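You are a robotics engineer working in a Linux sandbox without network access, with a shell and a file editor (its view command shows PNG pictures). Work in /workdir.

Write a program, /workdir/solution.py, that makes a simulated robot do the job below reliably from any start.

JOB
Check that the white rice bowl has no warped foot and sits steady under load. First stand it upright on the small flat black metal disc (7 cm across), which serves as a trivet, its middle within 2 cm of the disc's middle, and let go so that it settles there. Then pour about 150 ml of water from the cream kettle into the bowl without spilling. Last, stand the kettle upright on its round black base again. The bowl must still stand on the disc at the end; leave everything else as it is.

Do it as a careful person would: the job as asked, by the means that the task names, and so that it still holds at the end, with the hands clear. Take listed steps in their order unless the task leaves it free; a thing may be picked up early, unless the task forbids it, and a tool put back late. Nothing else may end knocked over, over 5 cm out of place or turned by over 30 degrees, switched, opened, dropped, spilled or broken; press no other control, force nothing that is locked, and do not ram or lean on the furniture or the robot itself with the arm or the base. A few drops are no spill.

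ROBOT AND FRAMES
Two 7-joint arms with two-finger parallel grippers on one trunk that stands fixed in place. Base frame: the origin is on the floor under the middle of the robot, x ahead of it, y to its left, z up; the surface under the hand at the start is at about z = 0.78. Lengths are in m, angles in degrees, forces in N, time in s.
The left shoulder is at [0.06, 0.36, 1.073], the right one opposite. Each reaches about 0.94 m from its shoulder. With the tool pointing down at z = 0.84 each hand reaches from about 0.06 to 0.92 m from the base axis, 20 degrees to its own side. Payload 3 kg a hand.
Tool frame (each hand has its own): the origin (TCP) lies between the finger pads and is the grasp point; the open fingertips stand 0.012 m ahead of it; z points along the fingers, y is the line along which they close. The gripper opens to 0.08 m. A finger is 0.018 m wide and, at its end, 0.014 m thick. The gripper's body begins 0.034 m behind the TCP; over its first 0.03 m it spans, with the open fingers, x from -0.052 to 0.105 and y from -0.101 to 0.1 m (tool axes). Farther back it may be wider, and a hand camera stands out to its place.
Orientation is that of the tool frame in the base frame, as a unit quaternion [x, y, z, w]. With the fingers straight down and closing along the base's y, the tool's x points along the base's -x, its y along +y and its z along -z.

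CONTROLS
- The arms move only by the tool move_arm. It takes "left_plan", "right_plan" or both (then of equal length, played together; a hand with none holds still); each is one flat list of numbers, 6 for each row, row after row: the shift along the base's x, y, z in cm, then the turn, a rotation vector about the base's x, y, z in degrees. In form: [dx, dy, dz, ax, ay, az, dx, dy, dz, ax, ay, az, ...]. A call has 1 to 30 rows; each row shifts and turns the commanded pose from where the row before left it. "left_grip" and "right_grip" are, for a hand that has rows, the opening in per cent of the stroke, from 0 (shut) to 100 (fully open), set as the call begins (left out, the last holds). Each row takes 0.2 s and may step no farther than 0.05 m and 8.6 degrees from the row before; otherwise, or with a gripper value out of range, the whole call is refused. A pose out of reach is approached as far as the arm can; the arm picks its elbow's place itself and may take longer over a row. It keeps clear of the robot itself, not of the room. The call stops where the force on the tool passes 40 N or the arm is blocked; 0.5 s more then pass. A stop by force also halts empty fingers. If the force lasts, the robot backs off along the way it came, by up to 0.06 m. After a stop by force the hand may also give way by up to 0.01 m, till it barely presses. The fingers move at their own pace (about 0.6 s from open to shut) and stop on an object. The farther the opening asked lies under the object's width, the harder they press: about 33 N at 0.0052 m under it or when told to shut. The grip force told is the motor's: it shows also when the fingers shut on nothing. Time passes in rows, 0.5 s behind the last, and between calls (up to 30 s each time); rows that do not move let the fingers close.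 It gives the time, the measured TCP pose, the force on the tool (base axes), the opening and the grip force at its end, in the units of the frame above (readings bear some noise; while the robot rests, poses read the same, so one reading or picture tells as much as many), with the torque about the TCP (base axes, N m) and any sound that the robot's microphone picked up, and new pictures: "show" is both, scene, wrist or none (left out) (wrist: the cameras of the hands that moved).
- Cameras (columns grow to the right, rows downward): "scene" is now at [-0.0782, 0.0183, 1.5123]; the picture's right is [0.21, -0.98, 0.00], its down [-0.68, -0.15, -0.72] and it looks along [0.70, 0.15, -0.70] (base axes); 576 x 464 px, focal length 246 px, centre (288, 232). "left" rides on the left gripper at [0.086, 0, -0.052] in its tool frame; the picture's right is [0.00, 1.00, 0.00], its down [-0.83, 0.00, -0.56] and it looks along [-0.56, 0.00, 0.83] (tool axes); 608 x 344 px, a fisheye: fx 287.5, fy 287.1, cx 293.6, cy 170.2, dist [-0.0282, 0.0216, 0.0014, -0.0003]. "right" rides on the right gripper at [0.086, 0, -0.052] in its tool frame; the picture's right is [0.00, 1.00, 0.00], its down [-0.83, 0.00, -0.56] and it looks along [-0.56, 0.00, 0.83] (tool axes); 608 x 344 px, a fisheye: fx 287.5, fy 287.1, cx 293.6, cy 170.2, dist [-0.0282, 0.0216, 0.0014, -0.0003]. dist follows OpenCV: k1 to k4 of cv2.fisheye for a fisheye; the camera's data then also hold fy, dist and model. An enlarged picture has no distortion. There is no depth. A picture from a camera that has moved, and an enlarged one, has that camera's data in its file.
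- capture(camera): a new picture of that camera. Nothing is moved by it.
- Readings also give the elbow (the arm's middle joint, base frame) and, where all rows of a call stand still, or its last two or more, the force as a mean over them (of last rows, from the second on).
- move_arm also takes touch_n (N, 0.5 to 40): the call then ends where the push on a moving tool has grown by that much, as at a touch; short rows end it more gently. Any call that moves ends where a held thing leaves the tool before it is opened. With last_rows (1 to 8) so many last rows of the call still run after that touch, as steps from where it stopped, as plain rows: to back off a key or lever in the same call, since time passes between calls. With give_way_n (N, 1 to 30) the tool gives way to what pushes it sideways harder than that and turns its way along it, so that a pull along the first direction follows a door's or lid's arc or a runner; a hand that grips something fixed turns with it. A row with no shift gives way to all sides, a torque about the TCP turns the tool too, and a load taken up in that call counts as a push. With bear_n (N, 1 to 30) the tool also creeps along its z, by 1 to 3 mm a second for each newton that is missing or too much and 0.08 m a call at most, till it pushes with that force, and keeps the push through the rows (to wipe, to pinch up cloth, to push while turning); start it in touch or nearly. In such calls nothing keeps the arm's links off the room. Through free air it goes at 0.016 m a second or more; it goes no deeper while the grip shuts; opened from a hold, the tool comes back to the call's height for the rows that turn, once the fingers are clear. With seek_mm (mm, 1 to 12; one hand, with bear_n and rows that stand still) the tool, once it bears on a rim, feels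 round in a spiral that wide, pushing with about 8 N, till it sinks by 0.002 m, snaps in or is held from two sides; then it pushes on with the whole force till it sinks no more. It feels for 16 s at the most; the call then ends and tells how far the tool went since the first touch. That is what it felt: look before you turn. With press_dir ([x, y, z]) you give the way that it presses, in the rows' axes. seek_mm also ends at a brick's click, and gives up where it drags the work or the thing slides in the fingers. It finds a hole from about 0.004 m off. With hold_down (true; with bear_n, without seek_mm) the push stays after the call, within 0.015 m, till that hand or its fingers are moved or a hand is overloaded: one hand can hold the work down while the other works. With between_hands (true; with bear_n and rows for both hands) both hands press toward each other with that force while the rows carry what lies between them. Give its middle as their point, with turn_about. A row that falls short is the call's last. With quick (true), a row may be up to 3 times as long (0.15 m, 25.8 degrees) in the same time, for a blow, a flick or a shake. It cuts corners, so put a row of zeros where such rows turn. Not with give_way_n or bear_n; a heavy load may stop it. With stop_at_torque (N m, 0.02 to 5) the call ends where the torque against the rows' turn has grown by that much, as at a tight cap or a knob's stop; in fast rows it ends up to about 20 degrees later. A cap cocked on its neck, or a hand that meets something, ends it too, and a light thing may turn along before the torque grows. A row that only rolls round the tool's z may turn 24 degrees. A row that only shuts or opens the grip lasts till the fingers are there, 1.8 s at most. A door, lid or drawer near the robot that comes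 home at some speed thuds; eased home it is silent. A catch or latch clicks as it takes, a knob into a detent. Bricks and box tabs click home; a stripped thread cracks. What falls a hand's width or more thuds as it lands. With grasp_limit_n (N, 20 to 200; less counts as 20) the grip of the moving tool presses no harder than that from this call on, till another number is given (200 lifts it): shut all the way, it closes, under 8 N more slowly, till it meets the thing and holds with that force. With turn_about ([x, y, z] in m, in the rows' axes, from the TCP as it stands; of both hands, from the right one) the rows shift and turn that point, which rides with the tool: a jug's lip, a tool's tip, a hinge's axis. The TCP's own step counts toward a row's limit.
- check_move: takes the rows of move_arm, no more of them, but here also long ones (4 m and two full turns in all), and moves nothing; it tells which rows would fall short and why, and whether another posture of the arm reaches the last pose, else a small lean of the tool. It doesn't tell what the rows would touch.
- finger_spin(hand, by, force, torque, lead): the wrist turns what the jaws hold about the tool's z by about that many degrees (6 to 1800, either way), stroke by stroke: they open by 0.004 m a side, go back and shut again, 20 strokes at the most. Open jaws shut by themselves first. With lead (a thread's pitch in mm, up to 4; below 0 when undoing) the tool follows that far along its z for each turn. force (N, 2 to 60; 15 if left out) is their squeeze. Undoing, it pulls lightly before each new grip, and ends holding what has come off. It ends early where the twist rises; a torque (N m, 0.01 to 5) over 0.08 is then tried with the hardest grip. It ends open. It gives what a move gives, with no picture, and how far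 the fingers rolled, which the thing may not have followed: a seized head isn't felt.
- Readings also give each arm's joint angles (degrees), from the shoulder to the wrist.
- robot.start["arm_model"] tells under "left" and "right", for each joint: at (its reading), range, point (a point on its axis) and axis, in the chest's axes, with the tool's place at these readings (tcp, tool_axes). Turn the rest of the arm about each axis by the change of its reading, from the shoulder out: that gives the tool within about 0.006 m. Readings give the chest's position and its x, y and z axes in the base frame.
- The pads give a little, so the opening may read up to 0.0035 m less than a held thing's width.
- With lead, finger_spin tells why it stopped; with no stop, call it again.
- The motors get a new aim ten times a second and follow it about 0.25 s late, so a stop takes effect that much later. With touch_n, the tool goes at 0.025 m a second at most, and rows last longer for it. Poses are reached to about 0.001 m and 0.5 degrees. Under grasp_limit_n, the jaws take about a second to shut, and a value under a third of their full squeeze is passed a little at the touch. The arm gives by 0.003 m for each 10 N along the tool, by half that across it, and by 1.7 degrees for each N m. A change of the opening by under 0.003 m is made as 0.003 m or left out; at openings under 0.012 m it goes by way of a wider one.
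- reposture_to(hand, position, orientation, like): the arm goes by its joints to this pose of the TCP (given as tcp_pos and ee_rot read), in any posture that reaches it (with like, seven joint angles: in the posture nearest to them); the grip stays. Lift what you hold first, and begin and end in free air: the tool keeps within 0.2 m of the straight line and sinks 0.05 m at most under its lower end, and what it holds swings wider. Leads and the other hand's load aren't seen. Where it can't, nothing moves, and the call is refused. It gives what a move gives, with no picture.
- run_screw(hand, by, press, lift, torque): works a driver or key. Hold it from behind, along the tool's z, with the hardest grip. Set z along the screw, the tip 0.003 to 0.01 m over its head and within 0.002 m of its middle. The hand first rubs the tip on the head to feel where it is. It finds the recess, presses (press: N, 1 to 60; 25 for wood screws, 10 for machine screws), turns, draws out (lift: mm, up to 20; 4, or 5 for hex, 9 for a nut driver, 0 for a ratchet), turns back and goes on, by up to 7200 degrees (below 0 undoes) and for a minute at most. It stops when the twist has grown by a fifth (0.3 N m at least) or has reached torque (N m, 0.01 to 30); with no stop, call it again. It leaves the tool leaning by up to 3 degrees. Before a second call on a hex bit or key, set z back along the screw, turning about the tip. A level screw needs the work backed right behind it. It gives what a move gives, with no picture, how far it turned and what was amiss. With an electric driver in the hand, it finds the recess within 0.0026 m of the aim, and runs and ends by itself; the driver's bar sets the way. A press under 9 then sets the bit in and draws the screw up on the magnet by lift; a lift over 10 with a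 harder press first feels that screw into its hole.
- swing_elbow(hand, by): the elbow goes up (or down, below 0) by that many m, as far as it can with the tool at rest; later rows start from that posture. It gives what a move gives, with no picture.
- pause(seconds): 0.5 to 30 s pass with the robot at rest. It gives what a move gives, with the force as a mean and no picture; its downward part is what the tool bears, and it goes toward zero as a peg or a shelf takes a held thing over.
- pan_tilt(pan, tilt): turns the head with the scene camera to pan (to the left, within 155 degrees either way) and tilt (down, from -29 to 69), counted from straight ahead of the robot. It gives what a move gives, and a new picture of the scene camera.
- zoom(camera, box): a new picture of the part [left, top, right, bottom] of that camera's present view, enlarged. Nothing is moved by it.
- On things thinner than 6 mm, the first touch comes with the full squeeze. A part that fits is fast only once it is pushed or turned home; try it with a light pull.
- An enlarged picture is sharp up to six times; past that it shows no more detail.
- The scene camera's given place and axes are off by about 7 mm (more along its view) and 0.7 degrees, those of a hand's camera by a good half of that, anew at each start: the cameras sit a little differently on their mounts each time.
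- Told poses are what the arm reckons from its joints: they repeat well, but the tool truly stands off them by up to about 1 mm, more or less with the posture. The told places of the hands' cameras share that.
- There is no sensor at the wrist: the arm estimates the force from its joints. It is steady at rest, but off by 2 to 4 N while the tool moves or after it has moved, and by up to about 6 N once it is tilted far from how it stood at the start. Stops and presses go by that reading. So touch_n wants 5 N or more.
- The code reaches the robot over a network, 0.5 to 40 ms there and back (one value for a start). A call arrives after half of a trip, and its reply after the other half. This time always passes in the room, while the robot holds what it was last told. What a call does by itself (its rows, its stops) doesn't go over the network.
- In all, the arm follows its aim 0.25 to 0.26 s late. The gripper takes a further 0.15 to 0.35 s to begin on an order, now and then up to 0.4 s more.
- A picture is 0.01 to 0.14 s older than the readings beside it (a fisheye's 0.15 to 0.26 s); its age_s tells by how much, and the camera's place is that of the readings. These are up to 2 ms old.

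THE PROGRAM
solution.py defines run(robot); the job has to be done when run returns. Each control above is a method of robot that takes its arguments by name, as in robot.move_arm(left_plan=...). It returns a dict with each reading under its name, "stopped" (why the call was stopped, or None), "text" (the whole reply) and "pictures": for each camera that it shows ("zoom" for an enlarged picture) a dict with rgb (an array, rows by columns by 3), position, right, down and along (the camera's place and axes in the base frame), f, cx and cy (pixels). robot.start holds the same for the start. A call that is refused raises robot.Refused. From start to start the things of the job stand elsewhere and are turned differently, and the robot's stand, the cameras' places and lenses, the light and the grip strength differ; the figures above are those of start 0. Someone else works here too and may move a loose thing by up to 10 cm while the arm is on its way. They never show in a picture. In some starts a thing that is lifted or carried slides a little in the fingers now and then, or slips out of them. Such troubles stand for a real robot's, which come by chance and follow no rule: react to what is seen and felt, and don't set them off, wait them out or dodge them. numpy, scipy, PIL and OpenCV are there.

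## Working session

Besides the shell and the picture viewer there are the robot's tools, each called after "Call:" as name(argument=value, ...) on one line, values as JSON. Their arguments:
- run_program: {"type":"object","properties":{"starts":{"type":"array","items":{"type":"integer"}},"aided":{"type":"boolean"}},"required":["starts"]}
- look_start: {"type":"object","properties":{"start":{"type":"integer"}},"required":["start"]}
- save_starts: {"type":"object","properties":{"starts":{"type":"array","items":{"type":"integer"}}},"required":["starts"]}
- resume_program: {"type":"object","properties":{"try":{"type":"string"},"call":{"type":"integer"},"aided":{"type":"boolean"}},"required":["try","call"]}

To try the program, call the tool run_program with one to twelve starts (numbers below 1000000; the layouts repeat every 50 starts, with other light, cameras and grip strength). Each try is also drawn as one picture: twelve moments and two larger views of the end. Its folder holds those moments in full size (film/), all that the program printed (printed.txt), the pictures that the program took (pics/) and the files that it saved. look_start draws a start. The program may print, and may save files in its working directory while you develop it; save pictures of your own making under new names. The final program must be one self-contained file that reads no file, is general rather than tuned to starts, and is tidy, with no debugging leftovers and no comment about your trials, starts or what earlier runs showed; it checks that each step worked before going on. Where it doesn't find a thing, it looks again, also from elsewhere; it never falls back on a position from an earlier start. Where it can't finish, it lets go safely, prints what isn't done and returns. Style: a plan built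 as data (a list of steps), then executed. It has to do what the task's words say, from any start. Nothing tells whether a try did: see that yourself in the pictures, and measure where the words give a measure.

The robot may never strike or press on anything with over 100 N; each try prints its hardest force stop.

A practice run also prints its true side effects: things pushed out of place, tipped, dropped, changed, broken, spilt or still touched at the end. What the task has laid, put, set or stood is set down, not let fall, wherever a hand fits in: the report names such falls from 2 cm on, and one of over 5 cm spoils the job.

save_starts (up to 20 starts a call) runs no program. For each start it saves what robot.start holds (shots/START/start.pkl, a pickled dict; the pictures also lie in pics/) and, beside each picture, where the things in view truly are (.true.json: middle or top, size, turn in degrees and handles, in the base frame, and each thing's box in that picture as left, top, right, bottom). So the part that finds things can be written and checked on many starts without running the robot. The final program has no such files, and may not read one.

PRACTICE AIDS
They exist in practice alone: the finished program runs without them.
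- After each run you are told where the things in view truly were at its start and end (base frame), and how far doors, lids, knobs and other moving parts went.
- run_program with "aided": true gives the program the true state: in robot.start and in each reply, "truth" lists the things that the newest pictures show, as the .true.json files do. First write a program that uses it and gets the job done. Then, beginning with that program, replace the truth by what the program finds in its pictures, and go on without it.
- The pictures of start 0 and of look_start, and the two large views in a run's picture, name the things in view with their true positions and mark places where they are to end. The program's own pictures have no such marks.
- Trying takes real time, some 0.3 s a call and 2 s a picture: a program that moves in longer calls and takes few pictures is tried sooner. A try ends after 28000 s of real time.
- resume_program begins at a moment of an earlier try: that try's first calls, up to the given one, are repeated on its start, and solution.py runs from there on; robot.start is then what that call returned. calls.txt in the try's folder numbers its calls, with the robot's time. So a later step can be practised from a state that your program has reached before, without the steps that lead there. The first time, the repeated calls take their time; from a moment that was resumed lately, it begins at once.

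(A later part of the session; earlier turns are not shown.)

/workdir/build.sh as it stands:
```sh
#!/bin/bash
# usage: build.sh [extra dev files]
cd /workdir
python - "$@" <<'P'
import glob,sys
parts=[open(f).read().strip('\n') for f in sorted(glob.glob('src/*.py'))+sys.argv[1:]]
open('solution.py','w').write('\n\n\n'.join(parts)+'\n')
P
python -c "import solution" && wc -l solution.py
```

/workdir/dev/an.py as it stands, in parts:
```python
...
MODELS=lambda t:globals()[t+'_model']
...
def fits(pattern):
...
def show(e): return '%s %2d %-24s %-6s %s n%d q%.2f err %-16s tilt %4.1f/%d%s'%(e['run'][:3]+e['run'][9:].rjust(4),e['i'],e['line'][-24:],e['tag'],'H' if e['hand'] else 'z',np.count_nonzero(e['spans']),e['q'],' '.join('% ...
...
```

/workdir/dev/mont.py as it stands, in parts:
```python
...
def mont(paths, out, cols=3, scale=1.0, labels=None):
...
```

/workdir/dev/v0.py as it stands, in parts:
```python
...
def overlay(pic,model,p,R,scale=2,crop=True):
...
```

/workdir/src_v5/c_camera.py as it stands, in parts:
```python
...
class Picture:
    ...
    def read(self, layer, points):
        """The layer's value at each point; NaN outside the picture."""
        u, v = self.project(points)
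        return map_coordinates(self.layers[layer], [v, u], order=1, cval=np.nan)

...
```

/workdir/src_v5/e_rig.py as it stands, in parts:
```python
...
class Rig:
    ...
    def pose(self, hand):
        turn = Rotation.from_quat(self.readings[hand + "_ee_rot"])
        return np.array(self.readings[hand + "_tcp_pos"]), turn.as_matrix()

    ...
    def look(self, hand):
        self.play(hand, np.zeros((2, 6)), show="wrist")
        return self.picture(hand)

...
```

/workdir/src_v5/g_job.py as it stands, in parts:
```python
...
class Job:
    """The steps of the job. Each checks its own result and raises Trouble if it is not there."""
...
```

Call:
run_program(starts=[313,202,209,205,216,214,232,226])

```text
start 313: the program ran to its end; ended at 564 s after 305 calls; force stops 0; side effects: none; picture: runs/058_start313/film.png
truly, at the start (base frame, m): rice bowl middle [0.654, -0.075, 0.812], turned -124.0 degrees; burner cap middle [0.537, 0.219, 0.788], turned 61.0 degrees; kettle middle [0.84, -0.325, 0.894], turned -90.0 degrees; urn tap lever middle [0.585, -0.56, 0.953], turned to 0.0 degrees (shut 0.0, open 60.0); sponge middle [0.58, -0.3, 0.795]; urn heat dial middle [0.632, -0.5, 0.831], turned to 180.0 degrees (shut 180.0, open 0.0); kettle lid middle [0.841, -0.297, 0.995], turned to -0.0 degrees (shut 0.0, open 82.0); kettle switch middle [0.743, -0.349, 0.818], turned to -0.0 degrees (shut 0.0, open 14.0); urn middle [0.715, -0.56, 0.975], turned -90.0 degrees; tea towel middle [0.421, -0.603, 0.781], its own corners [[0.341, -0.45, 0.782], [0.339, -0.746, 0.781], [0.492, -0.753, 0.781], [0.494, -0.457, 0.782]], 100% lying open
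truly, at the end (base frame, m): rice bowl middle [0.545, 0.218, 0.828], turned -93.0 degrees; burner cap middle [0.537, 0.219, 0.788], turned 61.0 degrees; kettle middle [0.815, -0.264, 0.894], turned 130.0 degrees; urn tap lever middle [0.585, -0.56, 0.953], turned to 0.0 degrees (shut 0.0, open 60.0); urn lid middle [0.741, -0.56, 1.187], turned -90.0 degrees; microwave power dial middle [0.64, 0.547, 0.974], turned to 180.0 degrees (shut 0.0, open 180.0)
truly, parts that move: urn tap lever turns from 0 (shut) to 60 (open) degrees: 0 at the start, 0 to 0 on the way, 0 at the end; urn heat dial turns from 180 (shut) to 0 (open) degrees: 180 at the start, 180 to 180 on the way, 180 at the end; kettle lid turns from 0 (shut) to 82 (open) degrees: -0 at the start, -0 to 3.2 on the way, -0 at the end; kettle switch turns from 0 (shut) to 14 (open) degrees: -0 at the start, -0 to -0 on the way, 0 at the end; microwave power dial turns from 0 (shut) to 180 (open) degrees: 180 at the start, 180 to 180 on the way, 180 at the end; microwave timer dial turns from 0 (shut) to 300 (open) degrees: -0 at the start, -0 to -0 on the way, -0 at the end; lunch box lid turns from 0 (shut) to 105 (open) degrees: -0 at the start, -0 to -0 on the way, -0 at the end; microwave door turns from 0 (shut) to 100 (open) degrees: 0 at the start, 0 to 0 on the way, 0 at the end
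Done: the bowl stands on the disc with about 153 ml, the kettle on its base.

start 202: the program ran to its end; ended at 324 s after 195 calls; force stops 0; side effects: none; picture: runs/058_start202/film.png
truly, at the start (base frame, m): rice bowl middle [0.607, 0.169, 0.812], turned 109.0 degrees; burner cap middle [0.371, 0.134, 0.788], turned 27.0 degrees; kettle middle [0.708, -0.123, 0.894], turned -90.0 degrees; kettle lid middle [0.709, -0.095, 0.995], turned to -0.0 degrees (shut 0.0, open 82.0); kettle switch middle [0.611, -0.147, 0.818], turned to -0.0 degrees (shut 0.0, open 14.0); mug middle [0.631, 0.392, 0.828], turned -80.0 degrees; kettle base middle [0.708, -0.092, 0.791], turned -90.0 degrees; sponge middle [0.53, -0.25, 0.795]; mug middle [0.764, 0.267, 0.828], turned -103.0 degrees; microwave power dial middle [0.59, 0.597, 0.974], turned to 180.0 degrees (shut 0.0, open 180.0); mug middle [0.767, 0.391, 0.828], turned -92.0 degrees; mug middle [0.769, 0.141, 0.828], turned -86.0 degrees; urn lid middle [0.691, -0.51, 1.187], turned -90.0 degrees; microwave timer dial middle [0.59, 0.597, 0.877], turned to -0.0 degrees (shut 0.0, open 300.0); urn tap lever middle [0.535, -0.51, 0.953], turned to 0.0 degrees (shut 0.0, open 60.0); urn heat dial middle [0.582, -0.45, 0.831], turned to 180.0 degrees (shut 180.0, open 0.0)
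truly, at the end (base frame, m): rice bowl middle [0.377, 0.141, 0.828], turned 156.0 degrees; burner cap middle [0.371, 0.134, 0.788], turned 27.0 degrees; kettle middle [0.691, -0.067, 0.894], turned 123.0 degrees; urn lid middle [0.691, -0.51, 1.187], turned -90.0 degrees; urn tap lever middle [0.535, -0.51, 0.953], turned to 0.0 degrees (shut 0.0, open 60.0); microwave power dial middle [0.59, 0.597, 0.974], turned to 180.0 degrees (shut 0.0, open 180.0)
truly, parts that move: kettle lid turns from 0 (shut) to 82 (open) degrees: -0 at the start, -0 to 2.8 on the way, -0 at the end; kettle switch turns from 0 (shut) to 14 (open) degrees: -0 at the start, -0 to -0 on the way, 0 at the end; microwave power dial turns from 0 (shut) to 180 (open) degrees: 180 at the start, 180 to 180 on the way, 180 at the end; microwave timer dial turns from 0 (shut) to 300 (open) degrees: -0 at the start, -0 to -0 on the way, -0 at the end; urn tap lever turns from 0 (shut) to 60 (open) degrees: 0 at the start, 0 to 0 on the way, 0 at the end; urn heat dial turns from 180 (shut) to 0 (open) degrees: 180 at the start, 180 to 180 on the way, 180 at the end
Could not pick up the bowl: the bowl is not where it should be.
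Done: the bowl stands on the disc with about 152 ml, the kettle on its base.

start 209: the program ran to its end; ended at 295 s after 173 calls; force stops 0; side effects: none; picture: runs/058_start209/film.png
truly, at the start (base frame, m): rice bowl middle [0.775, 0.202, 0.812], turned 99.0 degrees; burner cap middle [0.363, 0.291, 0.788], turned 91.0 degrees; kettle middle [0.88, -0.123, 0.894], turned -90.0 degrees; kettle lid middle [0.881, -0.095, 0.995], turned to -0.0 degrees (shut 0.0, open 82.0); microwave power dial middle [0.59, 0.597, 0.974], turned to 180.0 degrees (shut 0.0, open 180.0); kettle switch middle [0.783, -0.147, 0.818], turned to -0.0 degrees (shut 0.0, open 14.0); sponge middle [0.53, -0.25, 0.795]; urn lid middle [0.691, -0.51, 1.187], turned -90.0 degrees; microwave timer dial middle [0.59, 0.597, 0.877], turned to -0.0 degrees (shut 0.0, open 300.0); urn tap lever middle [0.535, -0.51, 0.953], turned to 0.0 degrees (shut 0.0, open 60.0); urn heat dial middle [0.582, -0.45, 0.831], turned to 180.0 degrees (shut 180.0, open 0.0); kettle base middle [0.88, -0.092, 0.791], turned -90.0 degrees; urn middle [0.665, -0.51, 0.975], turned -90.0 degrees; mug middle [0.803, 0.392, 0.828], turned -80.0 degrees
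truly, at the end (base frame, m): rice bowl middle [0.362, 0.286, 0.828], turned -170.0 degrees; burner cap middle [0.363, 0.291, 0.788], turned 91.0 degrees; kettle middle [0.86, -0.067, 0.894], turned 133.0 degrees; urn lid middle [0.691, -0.51, 1.187], turned -90.0 degrees; urn tap lever middle [0.535, -0.51, 0.953], turned to 0.0 degrees (shut 0.0, open 60.0); microwave power dial middle [0.59, 0.597, 0.974], turned to 180.0 degrees (shut 0.0, open 180.0)
truly, parts that move: kettle lid turns from 0 (shut) to 82 (open) degrees: -0 at the start, -0 to 2.5 on the way, -0 at the end; microwave power dial turns from 0 (shut) to 180 (open) degrees: 180 at the start, 180 to 180 on the way, 180 at the end; kettle switch turns from 0 (shut) to 14 (open) degrees: -0 at the start, -0 to -0 on the way, 0 at the end; microwave timer dial turns from 0 (shut) to 300 (open) degrees: -0 at the start, -0 to -0 on the way, -0 at the end; urn tap lever turns from 0 (shut) to 60 (open) degrees: 0 at the start, 0 to 0 on the way, 0 at the end; urn heat dial turns from 180 (shut) to 0 (open) degrees: 180 at the start, 180 to 180 on the way, 180 at the end; lunch box lid turns from 0 (shut) to 105 (open) degrees: -0 at the start, -0 to -0 on the way, -0 at the end; microwave door turns from 0 (shut) to 100 (open) degrees: 0 at the start, 0 to 0 on the way, 0 at the end
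Done: the bowl stands on the disc with about 147 ml, the kettle on its base.

start 205: the program ran to its end; ended at 292 s after 175 calls; force stops 0; side effects: none; picture: runs/058_start205/film.png
truly, at the start (base frame, m): rice bowl middle [0.612, 0.222, 0.812], turned 79.0 degrees; burner cap middle [0.433, 0.04, 0.788], turned -162.0 degrees; kettle middle [0.84, -0.279, 0.894], turned -90.0 degrees; kettle lid middle [0.841, -0.251, 0.995], turned to -0.0 degrees (shut 0.0, open 82.0); sponge middle [0.58, -0.3, 0.795]; kettle switch middle [0.743, -0.303, 0.818], turned to -0.0 degrees (shut 0.0, open 14.0); urn tap lever middle [0.585, -0.56, 0.953], turned to 0.0 degrees (shut 0.0, open 60.0); mug middle [0.763, 0.236, 0.828], turned -80.0 degrees; urn lid middle [0.741, -0.56, 1.187], turned -90.0 degrees; urn heat dial middle [0.632, -0.5, 0.831], turned to 180.0 degrees (shut 180.0, open 0.0); microwave power dial middle [0.64, 0.547, 0.974], turned to 180.0 degrees (shut 0.0, open 180.0); kettle base middle [0.84, -0.248, 0.791], turned -90.0 degrees
truly, at the end (base frame, m): rice bowl middle [0.444, 0.041, 0.828], turned 30.0 degrees; burner cap middle [0.433, 0.04, 0.788], turned -162.0 degrees; kettle middle [0.822, -0.225, 0.894], turned 131.0 degrees; urn tap lever middle [0.585, -0.56, 0.953], turned to 0.0 degrees (shut 0.0, open 60.0); urn lid middle [0.741, -0.56, 1.187], turned -90.0 degrees; microwave power dial middle [0.64, 0.547, 0.974], turned to 180.0 degrees (shut 0.0, open 180.0)
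truly, parts that move: kettle lid turns from 0 (shut) to 82 (open) degrees: -0 at the start, -0 to 2.6 on the way, -0 at the end; kettle switch turns from 0 (shut) to 14 (open) degrees: -0 at the start, -0 to -0 on the way, 0 at the end; urn tap lever turns from 0 (shut) to 60 (open) degrees: 0 at the start, 0 to 0 on the way, 0 at the end; urn heat dial turns from 180 (shut) to 0 (open) degrees: 180 at the start, 180 to 180 on the way, 180 at the end; microwave power dial turns from 0 (shut) to 180 (open) degrees: 180 at the start, 180 to 180 on the way, 180 at the end; microwave timer dial turns from 0 (shut) to 300 (open) degrees: -0 at the start, -0 to -0 on the way, -0 at the end
Done: the bowl stands on the disc with about 160 ml, the kettle on its base.

start 216: the program ran to its end; ended at 290 s after 175 calls; force stops 0; side effects: none; picture: runs/058_start216/film.png
truly, at the start (base frame, m): rice bowl middle [0.606, 0.137, 0.812], turned -32.0 degrees; burner cap middle [0.436, 0.174, 0.788], turned 123.0 degrees; kettle middle [0.879, -0.173, 0.894], turned -90.0 degrees; sponge middle [0.58, -0.3, 0.795]; kettle lid middle [0.88, -0.145, 0.995], turned to -0.0 degrees (shut 0.0, open 82.0); kettle switch middle [0.782, -0.197, 0.818], turned to -0.0 degrees (shut 0.0, open 14.0); microwave power dial middle [0.64, 0.547, 0.974], turned to 180.0 degrees (shut 0.0, open 180.0); urn tap lever middle [0.585, -0.56, 0.953], turned to 0.0 degrees (shut 0.0, open 60.0); mug middle [0.802, 0.342, 0.828], turned -80.0 degrees; urn heat dial middle [0.632, -0.5, 0.831], turned to 180.0 degrees (shut 180.0, open 0.0); microwave timer dial middle [0.64, 0.547, 0.877], turned to -0.0 degrees (shut 0.0, open 300.0); urn lid middle [0.741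, -0.56, 1.187], turned -90.0 degrees; kettle base middle [0.879, -0.142, 0.791], turned -90.0 degrees
truly, at the end (base frame, m): rice bowl middle [0.443, 0.179, 0.828], turned -13.0 degrees; burner cap middle [0.436, 0.174, 0.788], turned 123.0 degrees; kettle middle [0.86, -0.118, 0.894], turned 132.0 degrees; urn tap lever middle [0.585, -0.56, 0.953], turned to 0.0 degrees (shut 0.0, open 60.0); urn lid middle [0.741, -0.56, 1.187], turned -90.0 degrees; microwave power dial middle [0.64, 0.547, 0.974], turned to 180.0 degrees (shut 0.0, open 180.0)
truly, parts that move: kettle lid turns from 0 (shut) to 82 (open) degrees: -0 at the start, -0 to 3.6 on the way, -0 at the end; kettle switch turns from 0 (shut) to 14 (open) degrees: -0 at the start, -0 to -0 on the way, 0 at the end; microwave power dial turns from 0 (shut) to 180 (open) degrees: 180 at the start, 180 to 180 on the way, 180 at the end; urn tap lever turns from 0 (shut) to 60 (open) degrees: 0 at the start, 0 to 0 on the way, 0 at the end; urn heat dial turns from 180 (shut) to 0 (open) degrees: 180 at the start, 180 to 180 on the way, 180 at the end; microwave timer dial turns from 0 (shut) to 300 (open) degrees: -0 at the start, -0 to -0 on the way, -0 at the end; lunch box lid turns from 0 (shut) to 105 (open) degrees: -0 at the start, -0 to -0 on the way, -0 at the end
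Done: the bowl stands on the disc with about 153 ml, the kettle on its base.

start 214: the program ran to its end; ended at 312 s after 236 calls; force stops 0; side effects: none; picture: runs/058_start214/film.png
truly, at the start (base frame, m): rice bowl middle [0.566, 0.415, 0.812], turned 62.0 degrees; burner cap middle [0.337, 0.394, 0.788], turned 174.0 degrees; kettle middle [0.828, -0.123, 0.894], turned -90.0 degrees; microwave power dial middle [0.59, 0.597, 0.974], turned to 180.0 degrees (shut 0.0, open 180.0); microwave timer dial middle [0.59, 0.597, 0.877], turned to -0.0 degrees (shut 0.0, open 300.0); sponge middle [0.53, -0.25, 0.795]; mug middle [0.751, 0.392, 0.828], turned -80.0 degrees; lunch box lid middle [0.427, 0.77, 0.847], turned to -0.0 degrees (shut 0.0, open 105.0); kettle switch middle [0.731, -0.147, 0.818], turned to -0.0 degrees (shut 0.0, open 14.0); kettle lid middle [0.829, -0.095, 0.995], turned to -0.0 degrees (shut 0.0, open 82.0)
truly, at the end (base frame, m): rice bowl middle [0.339, 0.387, 0.828], turned -10.0 degrees; burner cap middle [0.337, 0.394, 0.788], turned 174.0 degrees; kettle middle [0.799, -0.094, 0.894], turned -179.0 degrees; urn lid middle [0.691, -0.51, 1.187], turned -90.0 degrees; urn tap lever middle [0.535, -0.51, 0.953], turned to 0.0 degrees (shut 0.0, open 60.0); microwave power dial middle [0.59, 0.597, 0.974], turned to 180.0 degrees (shut 0.0, open 180.0)
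truly, parts that move: microwave power dial turns from 0 (shut) to 180 (open) degrees: 180 at the start, 180 to 180 on the way, 180 at the end; microwave timer dial turns from 0 (shut) to 300 (open) degrees: -0 at the start, -0 to -0 on the way, -0 at the end; lunch box lid turns from 0 (shut) to 105 (open) degrees: -0 at the start, -0 to -0 on the way, -0 at the end; kettle switch turns from 0 (shut) to 14 (open) degrees: -0 at the start, -0 to -0 on the way, 0 at the end; kettle lid turns from 0 (shut) to 82 (open) degrees: -0 at the start, -0 to 1.9 on the way, -0 at the end; urn tap lever turns from 0 (shut) to 60 (open) degrees: 0 at the start, 0 to 0 on the way, 0 at the end; microwave door turns from 0 (shut) to 100 (open) degrees: 0 at the start, 0 to 0 on the way, 0 at the end; tea table left drawer slides from 0 (shut) to 320 (open) mm: -0 at the start, -0 to -0 on the way, -0 at the end
Done: the bowl stands on the disc with about 153 ml, the kettle on its base.

start 232: the program ran to its end; ended at 277 s after 167 calls; force stops 0; side effects: none; picture: runs/058_start232/film.png
truly, at the start (base frame, m): rice bowl middle [0.552, 0.025, 0.812], turned -123.0 degrees; burner cap middle [0.352, 0.311, 0.788], turned 147.0 degrees; kettle middle [0.695, -0.223, 0.894], turned -90.0 degrees; kettle lid middle [0.696, -0.195, 0.995], turned to -0.0 degrees (shut 0.0, open 82.0); microwave power dial middle [0.59, 0.497, 0.974], turned to 180.0 degrees (shut 0.0, open 180.0); mug middle [0.618, 0.292, 0.828], turned -80.0 degrees; kettle switch middle [0.598, -0.247, 0.818], turned to -0.0 degrees (shut 0.0, open 14.0); microwave timer dial middle [0.59, 0.497, 0.877], turned to -0.0 degrees (shut 0.0, open 300.0); mug middle [0.754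, 0.291, 0.828], turned -92.0 degrees; mug middle [0.751, 0.167, 0.828], turned -103.0 degrees; urn lid middle [0.691, -0.61, 1.187], turned -90.0 degrees; sponge middle [0.53, -0.35, 0.795]; kettle base middle [0.695, -0.192, 0.791], turned -90.0 degrees; mug middle [0.756, 0.041, 0.828], turned -86.0 degrees; urn tap lever middle [0.535, -0.61, 0.953], turned to 0.0 degrees (shut 0.0, open 60.0); urn heat dial middle [0.582, -0.55, 0.831], turned to 180.0 degrees (shut 180.0, open 0.0)
truly, at the end (base frame, m): rice bowl middle [0.356, 0.309, 0.828], turned -57.0 degrees; burner cap middle [0.352, 0.311, 0.788], turned 147.0 degrees; kettle middle [0.672, -0.184, 0.894], turned 163.0 degrees; urn lid middle [0.691, -0.61, 1.187], turned -90.0 degrees; urn tap lever middle [0.535, -0.61, 0.953], turned to 0.0 degrees (shut 0.0, open 60.0); microwave power dial middle [0.59, 0.497, 0.974], turned to 180.0 degrees (shut 0.0, open 180.0)
truly, parts that move: kettle lid turns from 0 (shut) to 82 (open) degrees: -0 at the start, -0 to 2.8 on the way, -0 at the end; microwave power dial turns from 0 (shut) to 180 (open) degrees: 180 at the start, 180 to 180 on the way, 180 at the end; kettle switch turns from 0 (shut) to 14 (open) degrees: -0 at the start, -0 to -0 on the way, 0 at the end; microwave timer dial turns from 0 (shut) to 300 (open) degrees: -0 at the start, -0 to -0 on the way, -0 at the end; urn tap lever turns from 0 (shut) to 60 (open) degrees: 0 at the start, 0 to 0 on the way, 0 at the end; urn heat dial turns from 180 (shut) to 0 (open) degrees: 180 at the start, 180 to 180 on the way, 180 at the end; lunch box lid turns from 0 (shut) to 105 (open) degrees: -0 at the start, -0 to -0 on the way, -0 at the end; tea table left drawer slides from 0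 (shut) to 320 (open) mm: -0 at the start, -0 to -0 on the way, -0 at the end
Done: the bowl stands on the disc with about 148 ml, the kettle on its base.

start 226: the program ran to its end; ended at 573 s after 366 calls; force stops 0; side effects: none; picture: runs/058_start226/film.png
truly, at the start (base frame, m): rice bowl middle [0.617, 0.167, 0.812], turned 89.0 degrees; burner cap middle [0.379, 0.462, 0.788], turned -54.0 degrees; kettle middle [0.79, -0.117, 0.894], turned -90.0 degrees; kettle lid middle [0.791, -0.089, 0.995], turned to -0.0 degrees (shut 0.0, open 82.0); kettle switch middle [0.693, -0.141, 0.818], turned to -0.0 degrees (shut 0.0, open 14.0); microwave power dial middle [0.59, 0.547, 0.974], turned to 180.0 degrees (shut 0.0, open 180.0); kettle base middle [0.79, -0.086, 0.791], turned -90.0 degrees; sponge middle [0.53, -0.3, 0.795]; microwave timer dial middle [0.59, 0.547, 0.877], turned to -0.0 degrees (shut 0.0, open 300.0); urn lid middle [0.691, -0.56, 1.187], turned -90.0 degrees; mug middle [0.713, 0.398, 0.828], turned -80.0 degrees; urn heat dial middle [0.582, -0.5, 0.831], turned to 180.0 degrees (shut 180.0, open 0.0); urn tap lever middle [0.535, -0.56, 0.953], turned to 0.0 degrees (shut 0.0, open 60.0); urn middle [0.665, -0.56, 0.975], turned -90.0 degrees
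truly, at the end (base frame, m): rice bowl middle [0.364, 0.381, 0.812], turned 144.0 degrees; burner cap middle [0.384, 0.468, 0.789], turned -61.0 degrees; kettle middle [0.79, -0.117, 0.894], turned -90.0 degrees; urn lid middle [0.691, -0.56, 1.187], turned -90.0 degrees; urn tap lever middle [0.535, -0.56, 0.953], turned to 0.0 degrees (shut 0.0, open 60.0); microwave power dial middle [0.59, 0.547, 0.974], turned to 180.0 degrees (shut 0.0, open 180.0)
truly, parts that move: kettle lid turns from 0 (shut) to 82 (open) degrees: -0 at the start, -0 to -0 on the way, -0 at the end; kettle switch turns from 0 (shut) to 14 (open) degrees: -0 at the start, -0 to -0 on the way, -0 at the end; microwave power dial turns from 0 (shut) to 180 (open) degrees: 180 at the start, 180 to 180 on the way, 180 at the end; microwave timer dial turns from 0 (shut) to 300 (open) degrees: -0 at the start, -0 to -0 on the way, -0 at the end; urn heat dial turns from 180 (shut) to 0 (open) degrees: 180 at the start, 180 to 180 on the way, 180 at the end; urn tap lever turns from 0 (shut) to 60 (open) degrees: 0 at the start, 0 to 0 on the way, 0 at the end; lunch box lid turns from 0 (shut) to 105 (open) degrees: -0 at the start, -0 to -0 on the way, -0 at the end; tea table left drawer slides from 0 (shut) to 320 (open) mm: -0 at the start, -0 to -0 on the way, -0 at the end
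Could not pick up the bowl: the bowl is not where it should be.
Could not stand the bowl on the disc: the bowl is not where it should be.
Could not stand the bowl on the disc: the disc is not where it should be.
Could not stand the bowl on the disc: the disc is not where it should be.
Could not carry the bowl to the disc: the bowl is not where it should be.
Could not stand the bowl on the disc: the disc is not where it should be.
Could not stand the bowl on the disc: the disc is not where it should be.
Could not stand the bowl on the disc: the disc is not where it should be.
Could not stand the bowl on the disc: the disc is not where it should be.
Could not stand the bowl on the disc: the disc is not where it should be.
Could not stand the bowl on the disc: the disc is not where it should be.
Could not stand the bowl on the disc: the disc is not where it should be.
Not done: standing the bowl on the disc; pouring 150 ml into the bowl
```

View /workdir/runs/058_start226/film.png

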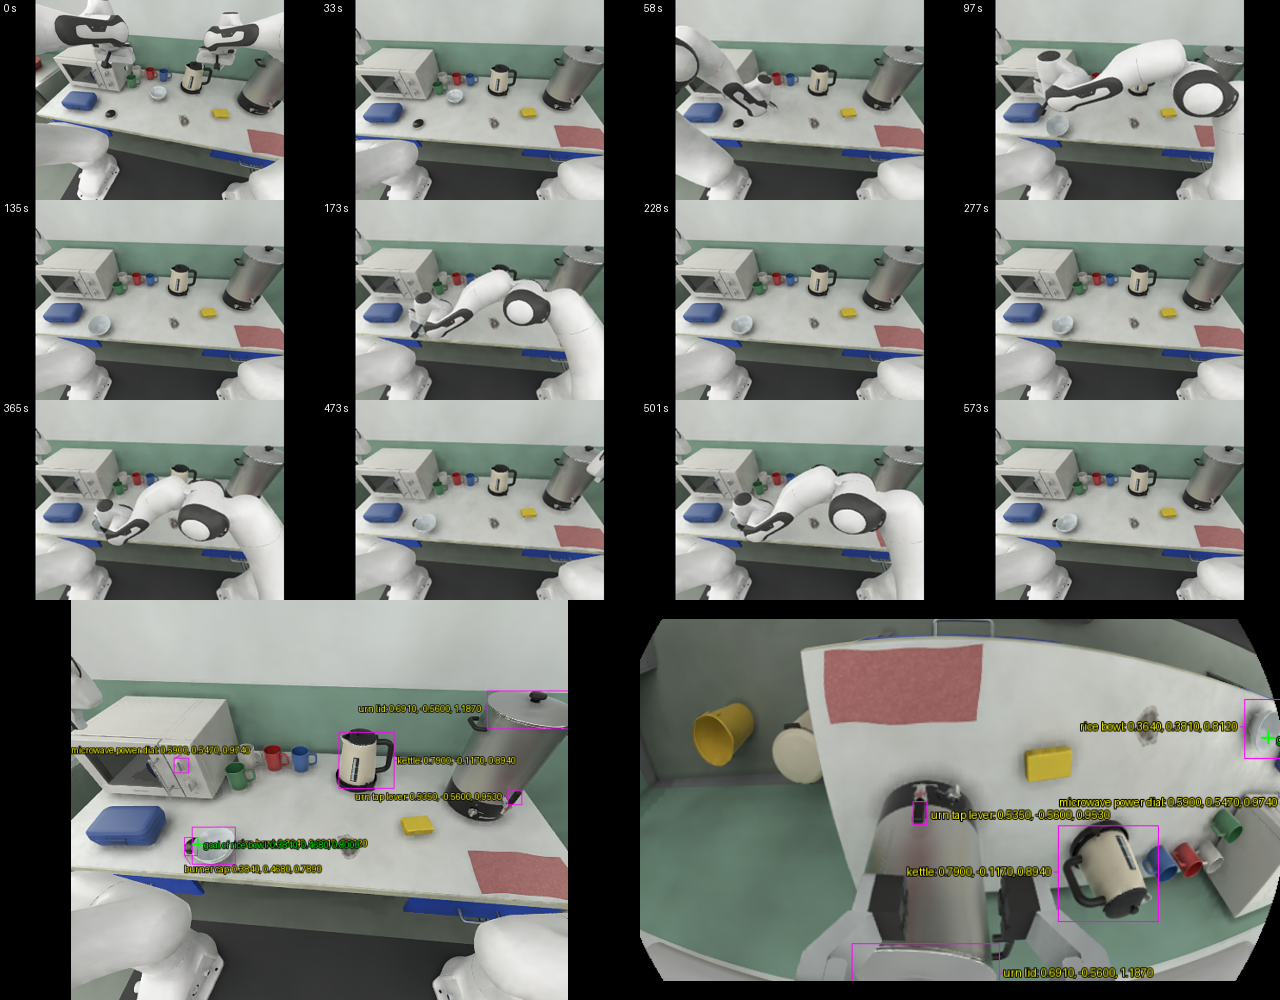

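```bash
cd /workdir; ls runs/058_start226/pics | grep png | head -90 | tr '\n' ' '; ls runs/058_start226/pics | wc -l; cat dev/mont.py
```

```text
000_left.png 000_right.png 000_scene.png 004_scene.png 005_zoom.png 006_zoom.png 007_zoom.png 015_left.png 017_left.png 022_scene.png 023_zoom.png 024_zoom.png 025_zoom.png 033_left.png 035_left.png 041_left.png 045_left.png 048_left.png 051_left.png 059_left.png 063_scene.png 064_zoom.png 065_zoom.png 066_zoom.png 067_zoom.png 068_zoom.png 077_right.png 079_right.png 085_right.png 088_right.png 092_right.png 102_scene.png 103_zoom.png 104_zoom.png 105_zoom.png 106_zoom.png 107_zoom.png 116_right.png 118_right.png 123_right.png 126_right.png 130_right.png 140_scene.png 141_zoom.png 142_zoom.png 143_zoom.png 144_zoom.png 145_zoom.png 154_right.png 156_right.png 161_right.png 169_scene.png 170_zoom.png 171_zoom.png 172_zoom.png 173_zoom.png 174_zoom.png 182_right.png 184_right.png 188_right.png 192_right.png 195_right.png 204_scene.png 205_zoom.png 206_zoom.png 207_zoom.png 208_zoom.png 209_zoom.png 216_right.png 219_right.png 223_right.png 226_right.png 229_right.png 239_scene.png 240_zoom.png 241_zoom.png 242_zoom.png 243_zoom.png 244_zoom.png 251_right.png 253_right.png 258_right.png 261_right.png 264_right.png 273_scene.png 274_zoom.png 275_zoom.png 276_zoom.png 277_zoom.png 278_zoom.png 256
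import sys, cv2, numpy as np
def mont(paths, out, cols=3, scale=1.0, labels=None):
    ims=[]
    for i,p in enumerate(paths):
        im=cv2.imread(p) if isinstance(p,str) else p
        if scale!=1: im=cv2.resize(im,None,fx=scale,fy=scale,interpolation=cv2.INTER_AREA if scale<1 else cv2.INTER_CUBIC)
        im=im.copy()
        if labels: cv2.putText(im,str(labels[i]),(5,20),0,0.6,(0,0,255),2)
        ims.append(im)
    h=max(i.shape[0] for i in ims); w=max(i.shape[1] for i in ims)
    rows=(len(ims)+cols-1)//cols
    M=np.zeros((rows*h,cols*w,3),np.uint8)
    for k,im in enumerate(ims):
        r,c=divmod(k,cols); M[r*h:r*h+im.shape[0],c*w:c*w+im.shape[1]]=im
    cv2.imwrite(out,M)
if __name__=='__main__':
    out=sys.argv[1]; cols=int(sys.argv[2]); sc=float(sys.argv[3]); P=sys.argv[4:]
    mont(P,out,cols,sc,[p[-22:] for p in P])
```

```bash
cd /workdir/runs/058_start226/pics; python /workdir/dev/mont.py /tmp/a.png 3 0.75 035_left.png 041_left.png 045_left.png 048_left.png 051_left.png 059_left.png 079_right.png 085_right.png 088_right.png 092_right.png 130_right.png 161_right.png; sed -n 33,66p ../calls.txt | tr '\n' ';'
```

```text
33 53.8 s move_arm;34 54.7 s move_arm;35 55.8 s move_arm;36 58.3 s move_arm;37 59.2 s move_arm;38 60.2 s move_arm;39 62.8 s move_arm;40 63.7 s move_arm;41 65.6 s move_arm;42 66.5 s move_arm;43 68.6 s move_arm;44 71.8 s move_arm;45 74.6 s move_arm;46 75.9 s move_arm;47 77.0 s move_arm;48 77.9 s move_arm;49 80.8 s move_arm;50 83.9 s move_arm;51 84.9 s pan_tilt;52 85.0 s zoom;53 85.1 s zoom;54 85.2 s zoom;55 85.3 s zoom;56 85.7 s zoom;57 87.8 s check_move;58 88.3 s check_move;59 88.9 s check_move;60 89.5 s check_move;61 96.9 s move_arm;62 97.8 s move_arm;63 99.1 s move_arm;64 100.0 s move_arm;65 101.4 s move_arm;66 102.3 s move_arm;
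```

View /tmp/a.png

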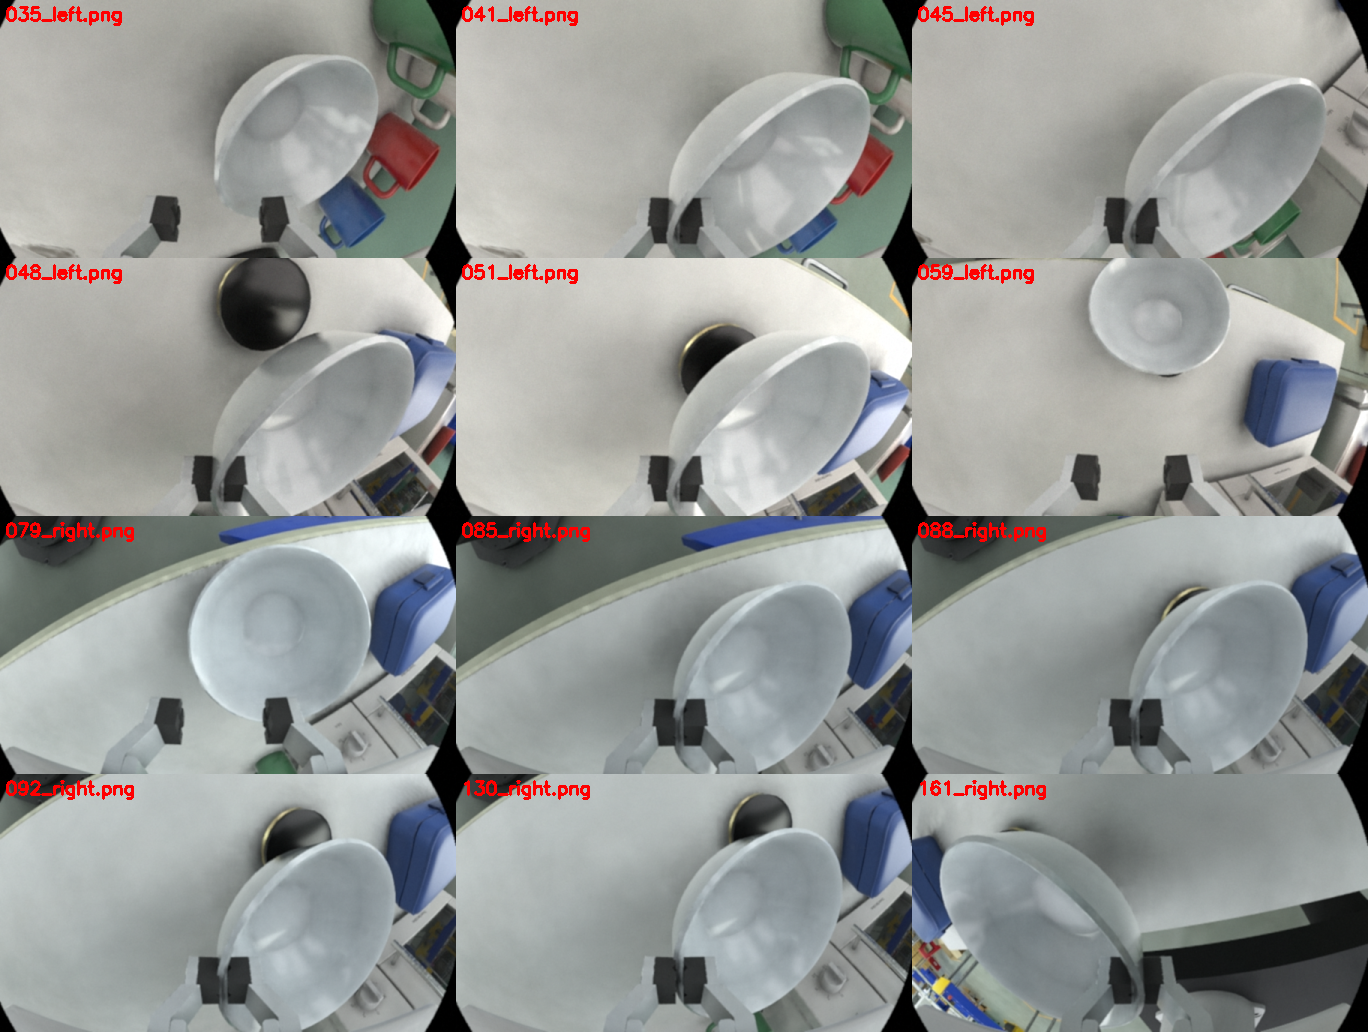

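```bash
cd /workdir; cat > dev/x16.py <<'P'
ATTEMPTS=2
STOP_AT='plan_pouring'
_rb=Job.release_bowl
def release_bowl(self):
    r=self.rig; r.look(self.hand); print('before release',SPY.T['rice bowl'],SPY.T['burner cap']['centre'],r.readings[self.hand+'_ft_force'],r.pose(self.hand)[0])
    _rb(self)
Job.release_bowl=release_bowl
P
./build.sh dev/x16.py dev/shim.py; cat dev/hb.py dev/cb.py
```

```text
1409 solution.py
exec(open('/workdir/dev/an.py').read())
import os
if not os.path.exists('/tmp/hb.pkl'):
    S=[]
    for pat in ['028','030','033','034','035','036','037','040','041']:
        for d in sorted(glob.glob(f'/workdir/runs/{pat}*')):
            for e in fits(os.path.basename(d)):
                if 'over_disc' in e['line'] and 'true' in e:
                    h=min(HANDS,key=lambda h:np.linalg.norm(np.subtract(e['rd'][h+'_tcp_pos'],e['pic']['position']))); T=tool(e['rd'],h)
                    roll=min((90,-90),key=lambda r:np.linalg.norm(T[1]@pinch_pose(np.zeros(3),0,r)[1].T-e['guess'][1]))
                    S.append(dict(run=e['run'],i=e['i'],pic=e['pic'],eye=e['eye'],axes=e['axes'],tool=T,roll=roll,true=e['true'],tilt=e['tilt'],guess=e['guess'],result=e['result']))
    pickle.dump(S,open('/tmp/hb.pkl','wb'))
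S=pickle.load(open('/tmp/hb.pkl','rb'))
for s in S: s['P']=Lazy(s['pic'],s['eye'],s['axes'])
def report(f,verbose=True):
    out=[]
    for s in S:
        p,R,q=f(s); err=1000*(p+R@(0.0315*UP)-s['true']); out.append((np.linalg.norm(err),abs(tilt(R)-s['tilt']),q))
        if verbose and (out[-1][0]>5 or out[-1][1]>3.5 or q<0.25): print(s['run'],s['i'],err.round(),'tilt %.1f/%d q%.2f'%(tilt(R),s['tilt'],q))
    o=np.array(out); print(len(o),'err mean/max %.1f %.1f'%(o[:,0].mean(),o[:,0].max()),'tilt %.1f %.1f'%(o[:,1].mean(),o[:,1].max()),'q min/med %.2f %.2f'%(o[:,2].min(),np.median(o[:,2])))
exec(open('/workdir/dev/an.py').read())
for pat in sys.argv[1:]:
  for e in fits(pat):
    if e['tag'] in('bowl','disc') and e['hand'] and 'true' in e:
        h=min(HANDS,key=lambda h:np.linalg.norm(np.subtract(e['rd'][h+'_tcp_pos'],e['pic']['position'])))
        print(show(e),'foot %.0f'%(1000*(e['true'][2]-0.0315-TABLE)) if e['tag']=='bowl' else '','tcp %.0f'%(1000*(e['rd'][h+'_tcp_pos'][2]-TABLE)),'t',e['rd']['t'])
```

Call:
run_program(starts=[226], aided=true)

```text
start 226: the program ran to its end; ended at 66 s after 61 calls; force stops 0; side effects: none; picture: runs/059_start226/film.png
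truly, at the start (base frame, m): rice bowl middle [0.617, 0.167, 0.812], turned 89.0 degrees; burner cap middle [0.379, 0.462, 0.788], turned -54.0 degrees; kettle middle [0.79, -0.117, 0.894], turned -90.0 degrees; kettle lid middle [0.791, -0.089, 0.995], turned to -0.0 degrees (shut 0.0, open 82.0); kettle switch middle [0.693, -0.141, 0.818], turned to -0.0 degrees (shut 0.0, open 14.0); microwave power dial middle [0.59, 0.547, 0.974], turned to 180.0 degrees (shut 0.0, open 180.0); kettle base middle [0.79, -0.086, 0.791], turned -90.0 degrees; sponge middle [0.53, -0.3, 0.795]; microwave timer dial middle [0.59, 0.547, 0.877], turned to -0.0 degrees (shut 0.0, open 300.0); urn lid middle [0.691, -0.56, 1.187], turned -90.0 degrees; mug middle [0.713, 0.398, 0.828], turned -80.0 degrees; urn heat dial middle [0.582, -0.5, 0.831], turned to 180.0 degrees (shut 180.0, open 0.0); urn tap lever middle [0.535, -0.56, 0.953], turned to 0.0 degrees (shut 0.0, open 60.0); urn middle [0.665, -0.56, 0.975], turned -90.0 degrees
truly, at the end (base frame, m): rice bowl middle [0.421, 0.436, 0.821], turned 164.0 degrees; burner cap middle [0.379, 0.462, 0.788], turned -54.0 degrees; kettle middle [0.79, -0.117, 0.894], turned -90.0 degrees; kettle base top [0.79, -0.086, 0.797], turned 0.0 degrees; urn lid middle [0.691, -0.56, 1.187], turned -90.0 degrees; urn tap lever middle [0.535, -0.56, 0.953], turned to 0.0 degrees (shut 0.0, open 60.0); microwave power dial middle [0.59, 0.547, 0.974], turned to 180.0 degrees (shut 0.0, open 180.0)
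truly, parts that move: kettle lid turns from 0 (shut) to 82 (open) degrees: -0 at the start, -0 to -0 on the way, -0 at the end; kettle switch turns from 0 (shut) to 14 (open) degrees: -0 at the start, -0 to -0 on the way, -0 at the end; microwave power dial turns from 0 (shut) to 180 (open) degrees: 180 at the start, 180 to 180 on the way, 180 at the end; microwave timer dial turns from 0 (shut) to 300 (open) degrees: -0 at the start, -0 to -0 on the way, -0 at the end; urn heat dial turns from 180 (shut) to 0 (open) degrees: 180 at the start, 180 to 180 on the way, 180 at the end; urn tap lever turns from 0 (shut) to 60 (open) degrees: 0 at the start, 0 to 0 on the way, 0 at the end; lunch box lid turns from 0 (shut) to 105 (open) degrees: -0 at the start, -0 to -0 on the way, -0 at the end; tea table left drawer slides from 0 (shut) to 320 (open) mm: -0 at the start, -0 to -0 on the way, -0 at the end
before release {'name': 'rice bowl', 'centre': [0.39, 0.468, 0.833], 'size': [0.132, 0.129, 0.063], 'yaw': 173.0, 'tilt': 10, 'foot_top_z': [0.789, 0.877]} [0.379, 0.462, 0.788] [-0.2, -0.5, -1.4] [0.3952 0.4079 0.8572]
Could not stand the bowl on the disc: the bowl is not where it should be.
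Could not find the things: the bowl, the disc or the kettle is not to be seen.
Not done: standing the bowl on the disc; pouring 150 ml into the bowl
end t 65.6 calls 61
```

```bash
cd /workdir; export OMP_NUM_THREADS=1; cat dev/an.py; python dev/cb.py 059; cd runs/059_start226/pics; ls | grep png | tr '\n' ' '
```

```text
exec(open('/workdir/dev/v0.py').read())
import os
MODELS=lambda t:globals()[t+'_model']
class Lazy(Picture):
    def __init__(s,data,eye,axes): s.data,s.eye,s.axes=data,eye,axes
    def __getattr__(s,n):
        if n!='layers': raise AttributeError(n)
        s.layers=Picture(s.data).layers; return s.layers
def fits(pattern):
    out=[]
    for d in sorted(glob.glob(f'/workdir/runs/{pattern}*')):
        name=os.path.basename(d)
        try: G=log(name)
        except Exception: continue
        cache={}
        for i,e in enumerate(G['log']):
            if 'axes' not in e: continue
            k=id(e['pic'])
            if k not in cache:
                P=Lazy(e['pic'],e['eye'],e['axes']); cache[k]=P
            e['P']=cache[k]; e['run']=name; e['i']=i; e['hand']=e['pic'].get('model')=='fisheye'; T=e['T']; out.append(e)
            if e['tag']=='water' or not T: continue
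            p,R,e['q']=e['result']; n={'bowl':'rice bowl','disc':'burner cap','base':'kettle base','kettle':'kettle'}[e['tag']]
            if n not in T: e['err']=np.full(3,np.nan); e['tilt']=-1; continue
            t=T[n]; c=np.array(t['centre']); e['tilt']=t['tilt']; e['true']=c
            if e['tag']=='bowl': e['err']=p+R@(0.0315*UP)-c
            elif e['tag']=='kettle': e['err']=p+R@BAR-np.array(t['handles'][0]); e['dyaw']=wrap(bearing(R[:,0])-t['yaw']-180); e['true']=np.array(t['handles'][0])-0.125*heading(t['yaw'])-0.113*UP
            else: e['err']=(p-c)*(1,1,0)
    return out
def show(e): return '%s %2d %-24s %-6s %s n%d q%.2f err %-16s tilt %4.1f/%d%s'%(e['run'][:3]+e['run'][9:].rjust(4),e['i'],e['line'][-24:],e['tag'],'H' if e['hand'] else 'z',np.count_nonzero(e['spans']),e['q'],' '.join('%4.0f'%x for x in e['err']*1000),tilt(e['result'][1]),e['tilt'],' yaw %.1f'%e['dyaw'] if 'dyaw' in e else '')
def sheet(E,cols=4,w=460,h=300,crop=False):
    mont([fitsq(overlay(e['P'],MODELS(e['tag']),*e['result'][:2],2,crop),w,h) for e in E],'/tmp/m.png',cols,labels=['%s %d %.2f'%(e['run'][9:],e['i'],e['q']) for e in E])
059 226  8 pick_bowl                bowl   H n2 q0.40 err    0    0   -1   tilt  0.0/0 foot 1 tcp 154 t 18.9
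059 226  9 pick_bowl                bowl   H n5 q0.37 err   -3    0    3   tilt  0.9/0 foot 1 tcp 91 t 21.0
059 226 10 rry_bowl/bowl_in_fingers bowl   H n5 q0.47 err   -5    1    4   tilt  0.4/0 foot 34 tcp 88 t 28.7
059 226 11 rry_bowl/bowl_in_fingers bowl   H n5 q0.56 err   -4   -2    3   tilt  0.7/0 foot 35 tcp 89 t 33.4
059 226 12 place_bowl               disc   H n2 q0.59 err    0    1   -0   tilt  0.0/0  tcp 90 t 38.1
059 226 13 ver_disc/bowl_in_fingers bowl   H n5 q0.33 err   -9   -4    7   tilt  1.8/0 foot 36 tcp 90 t 38.1
059 226 14 ver_disc/bowl_in_fingers bowl   H n5 q0.31 err   -9   -5   14   tilt  8.7/2 foot 33 tcp 88 t 41.0
059 226 15 place_bowl               bowl   H n5 q0.23 err  -31   -5   21   tilt 15.5/24 foot 9 tcp 182 t 50.8
000_left.png 000_right.png 000_scene.png 004_scene.png 005_zoom.png 006_zoom.png 007_zoom.png 015_left.png 017_left.png 022_left.png 026_left.png 030_left.png 033_left.png 036_left.png 041_left.png 045_scene.png 046_zoom.png 047_zoom.png 048_zoom.png 049_zoom.png 050_zoom.png 051_zoom.png 052_scene.png 053_zoom.png 054_zoom.png 055_zoom.png 056_zoom.png 057_zoom.png 058_scene.png 059_zoom.png 060_zoom.png 061_zoom.png 062_zoom.png 063_zoom.png 064_scene.png 065_zoom.png 066_zoom.png 067_zoom.png 068_zoom.png 069_zoom.png 
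```

```bash
cd /workdir; export OMP_NUM_THREADS=1; cat > /tmp/e.py <<'P'
exec(open('/workdir/dev/an.py').read())
E=fits('059'); S=[e for e in E if e['i'] in(11,13,14,15)]
for e in E:
    if e['i']>15: print(show(e))
ims=[overlay(e['P'],MODELS(e['tag']),*e['result'][:2],1.1,False) for e in S]
ims+=[cv2.resize(cv2.imread(f'/workdir/runs/059_start226/pics/{n}.png'),None,fx=.8,fy=.8) for n in('045_scene','049_zoom')]
mont(ims,'/tmp/m.png',2)
P
python /tmp/e.py | head -12
```

```text
059 226 16 survey/find              disc   z n3 q0.33 err  377  -17    0   tilt  0.0/0
059 226 17 survey/find              disc   z n3 q0.33 err  532 -282    0   tilt  0.0/0
059 226 18 survey/find              disc   z n3 q0.48 err    0    3   -0   tilt  0.0/0
059 226 19 survey/find              bowl   z n5 q0.26 err   27   20  -47   tilt 12.7/24
059 226 20 survey/find              bowl   z n5 q0.08 err  330 -825   34   tilt  4.0/24
059 226 21 survey/find              bowl   z n5 q0.18 err  392 -312    8   tilt 11.3/24
059 226 22 survey/find              disc   z n3 q0.33 err  381  -22    0   tilt  0.0/0
059 226 23 survey/find              disc   z n3 q0.49 err   -0    4   -0   tilt  0.0/0
059 226 24 survey/find              bowl   z n5 q0.25 err   18   14  -35   tilt 13.1/24
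059 226 25 survey/find              bowl   z n5 q0.10 err  470 -755   -6   tilt  9.0/24
059 226 26 survey/find              bowl   z n5 q0.07 err  405 -866  -13   tilt 11.3/24
059 226 27 survey/find              disc   z n3 q0.35 err  380  -14    0   tilt  0.0/0
```

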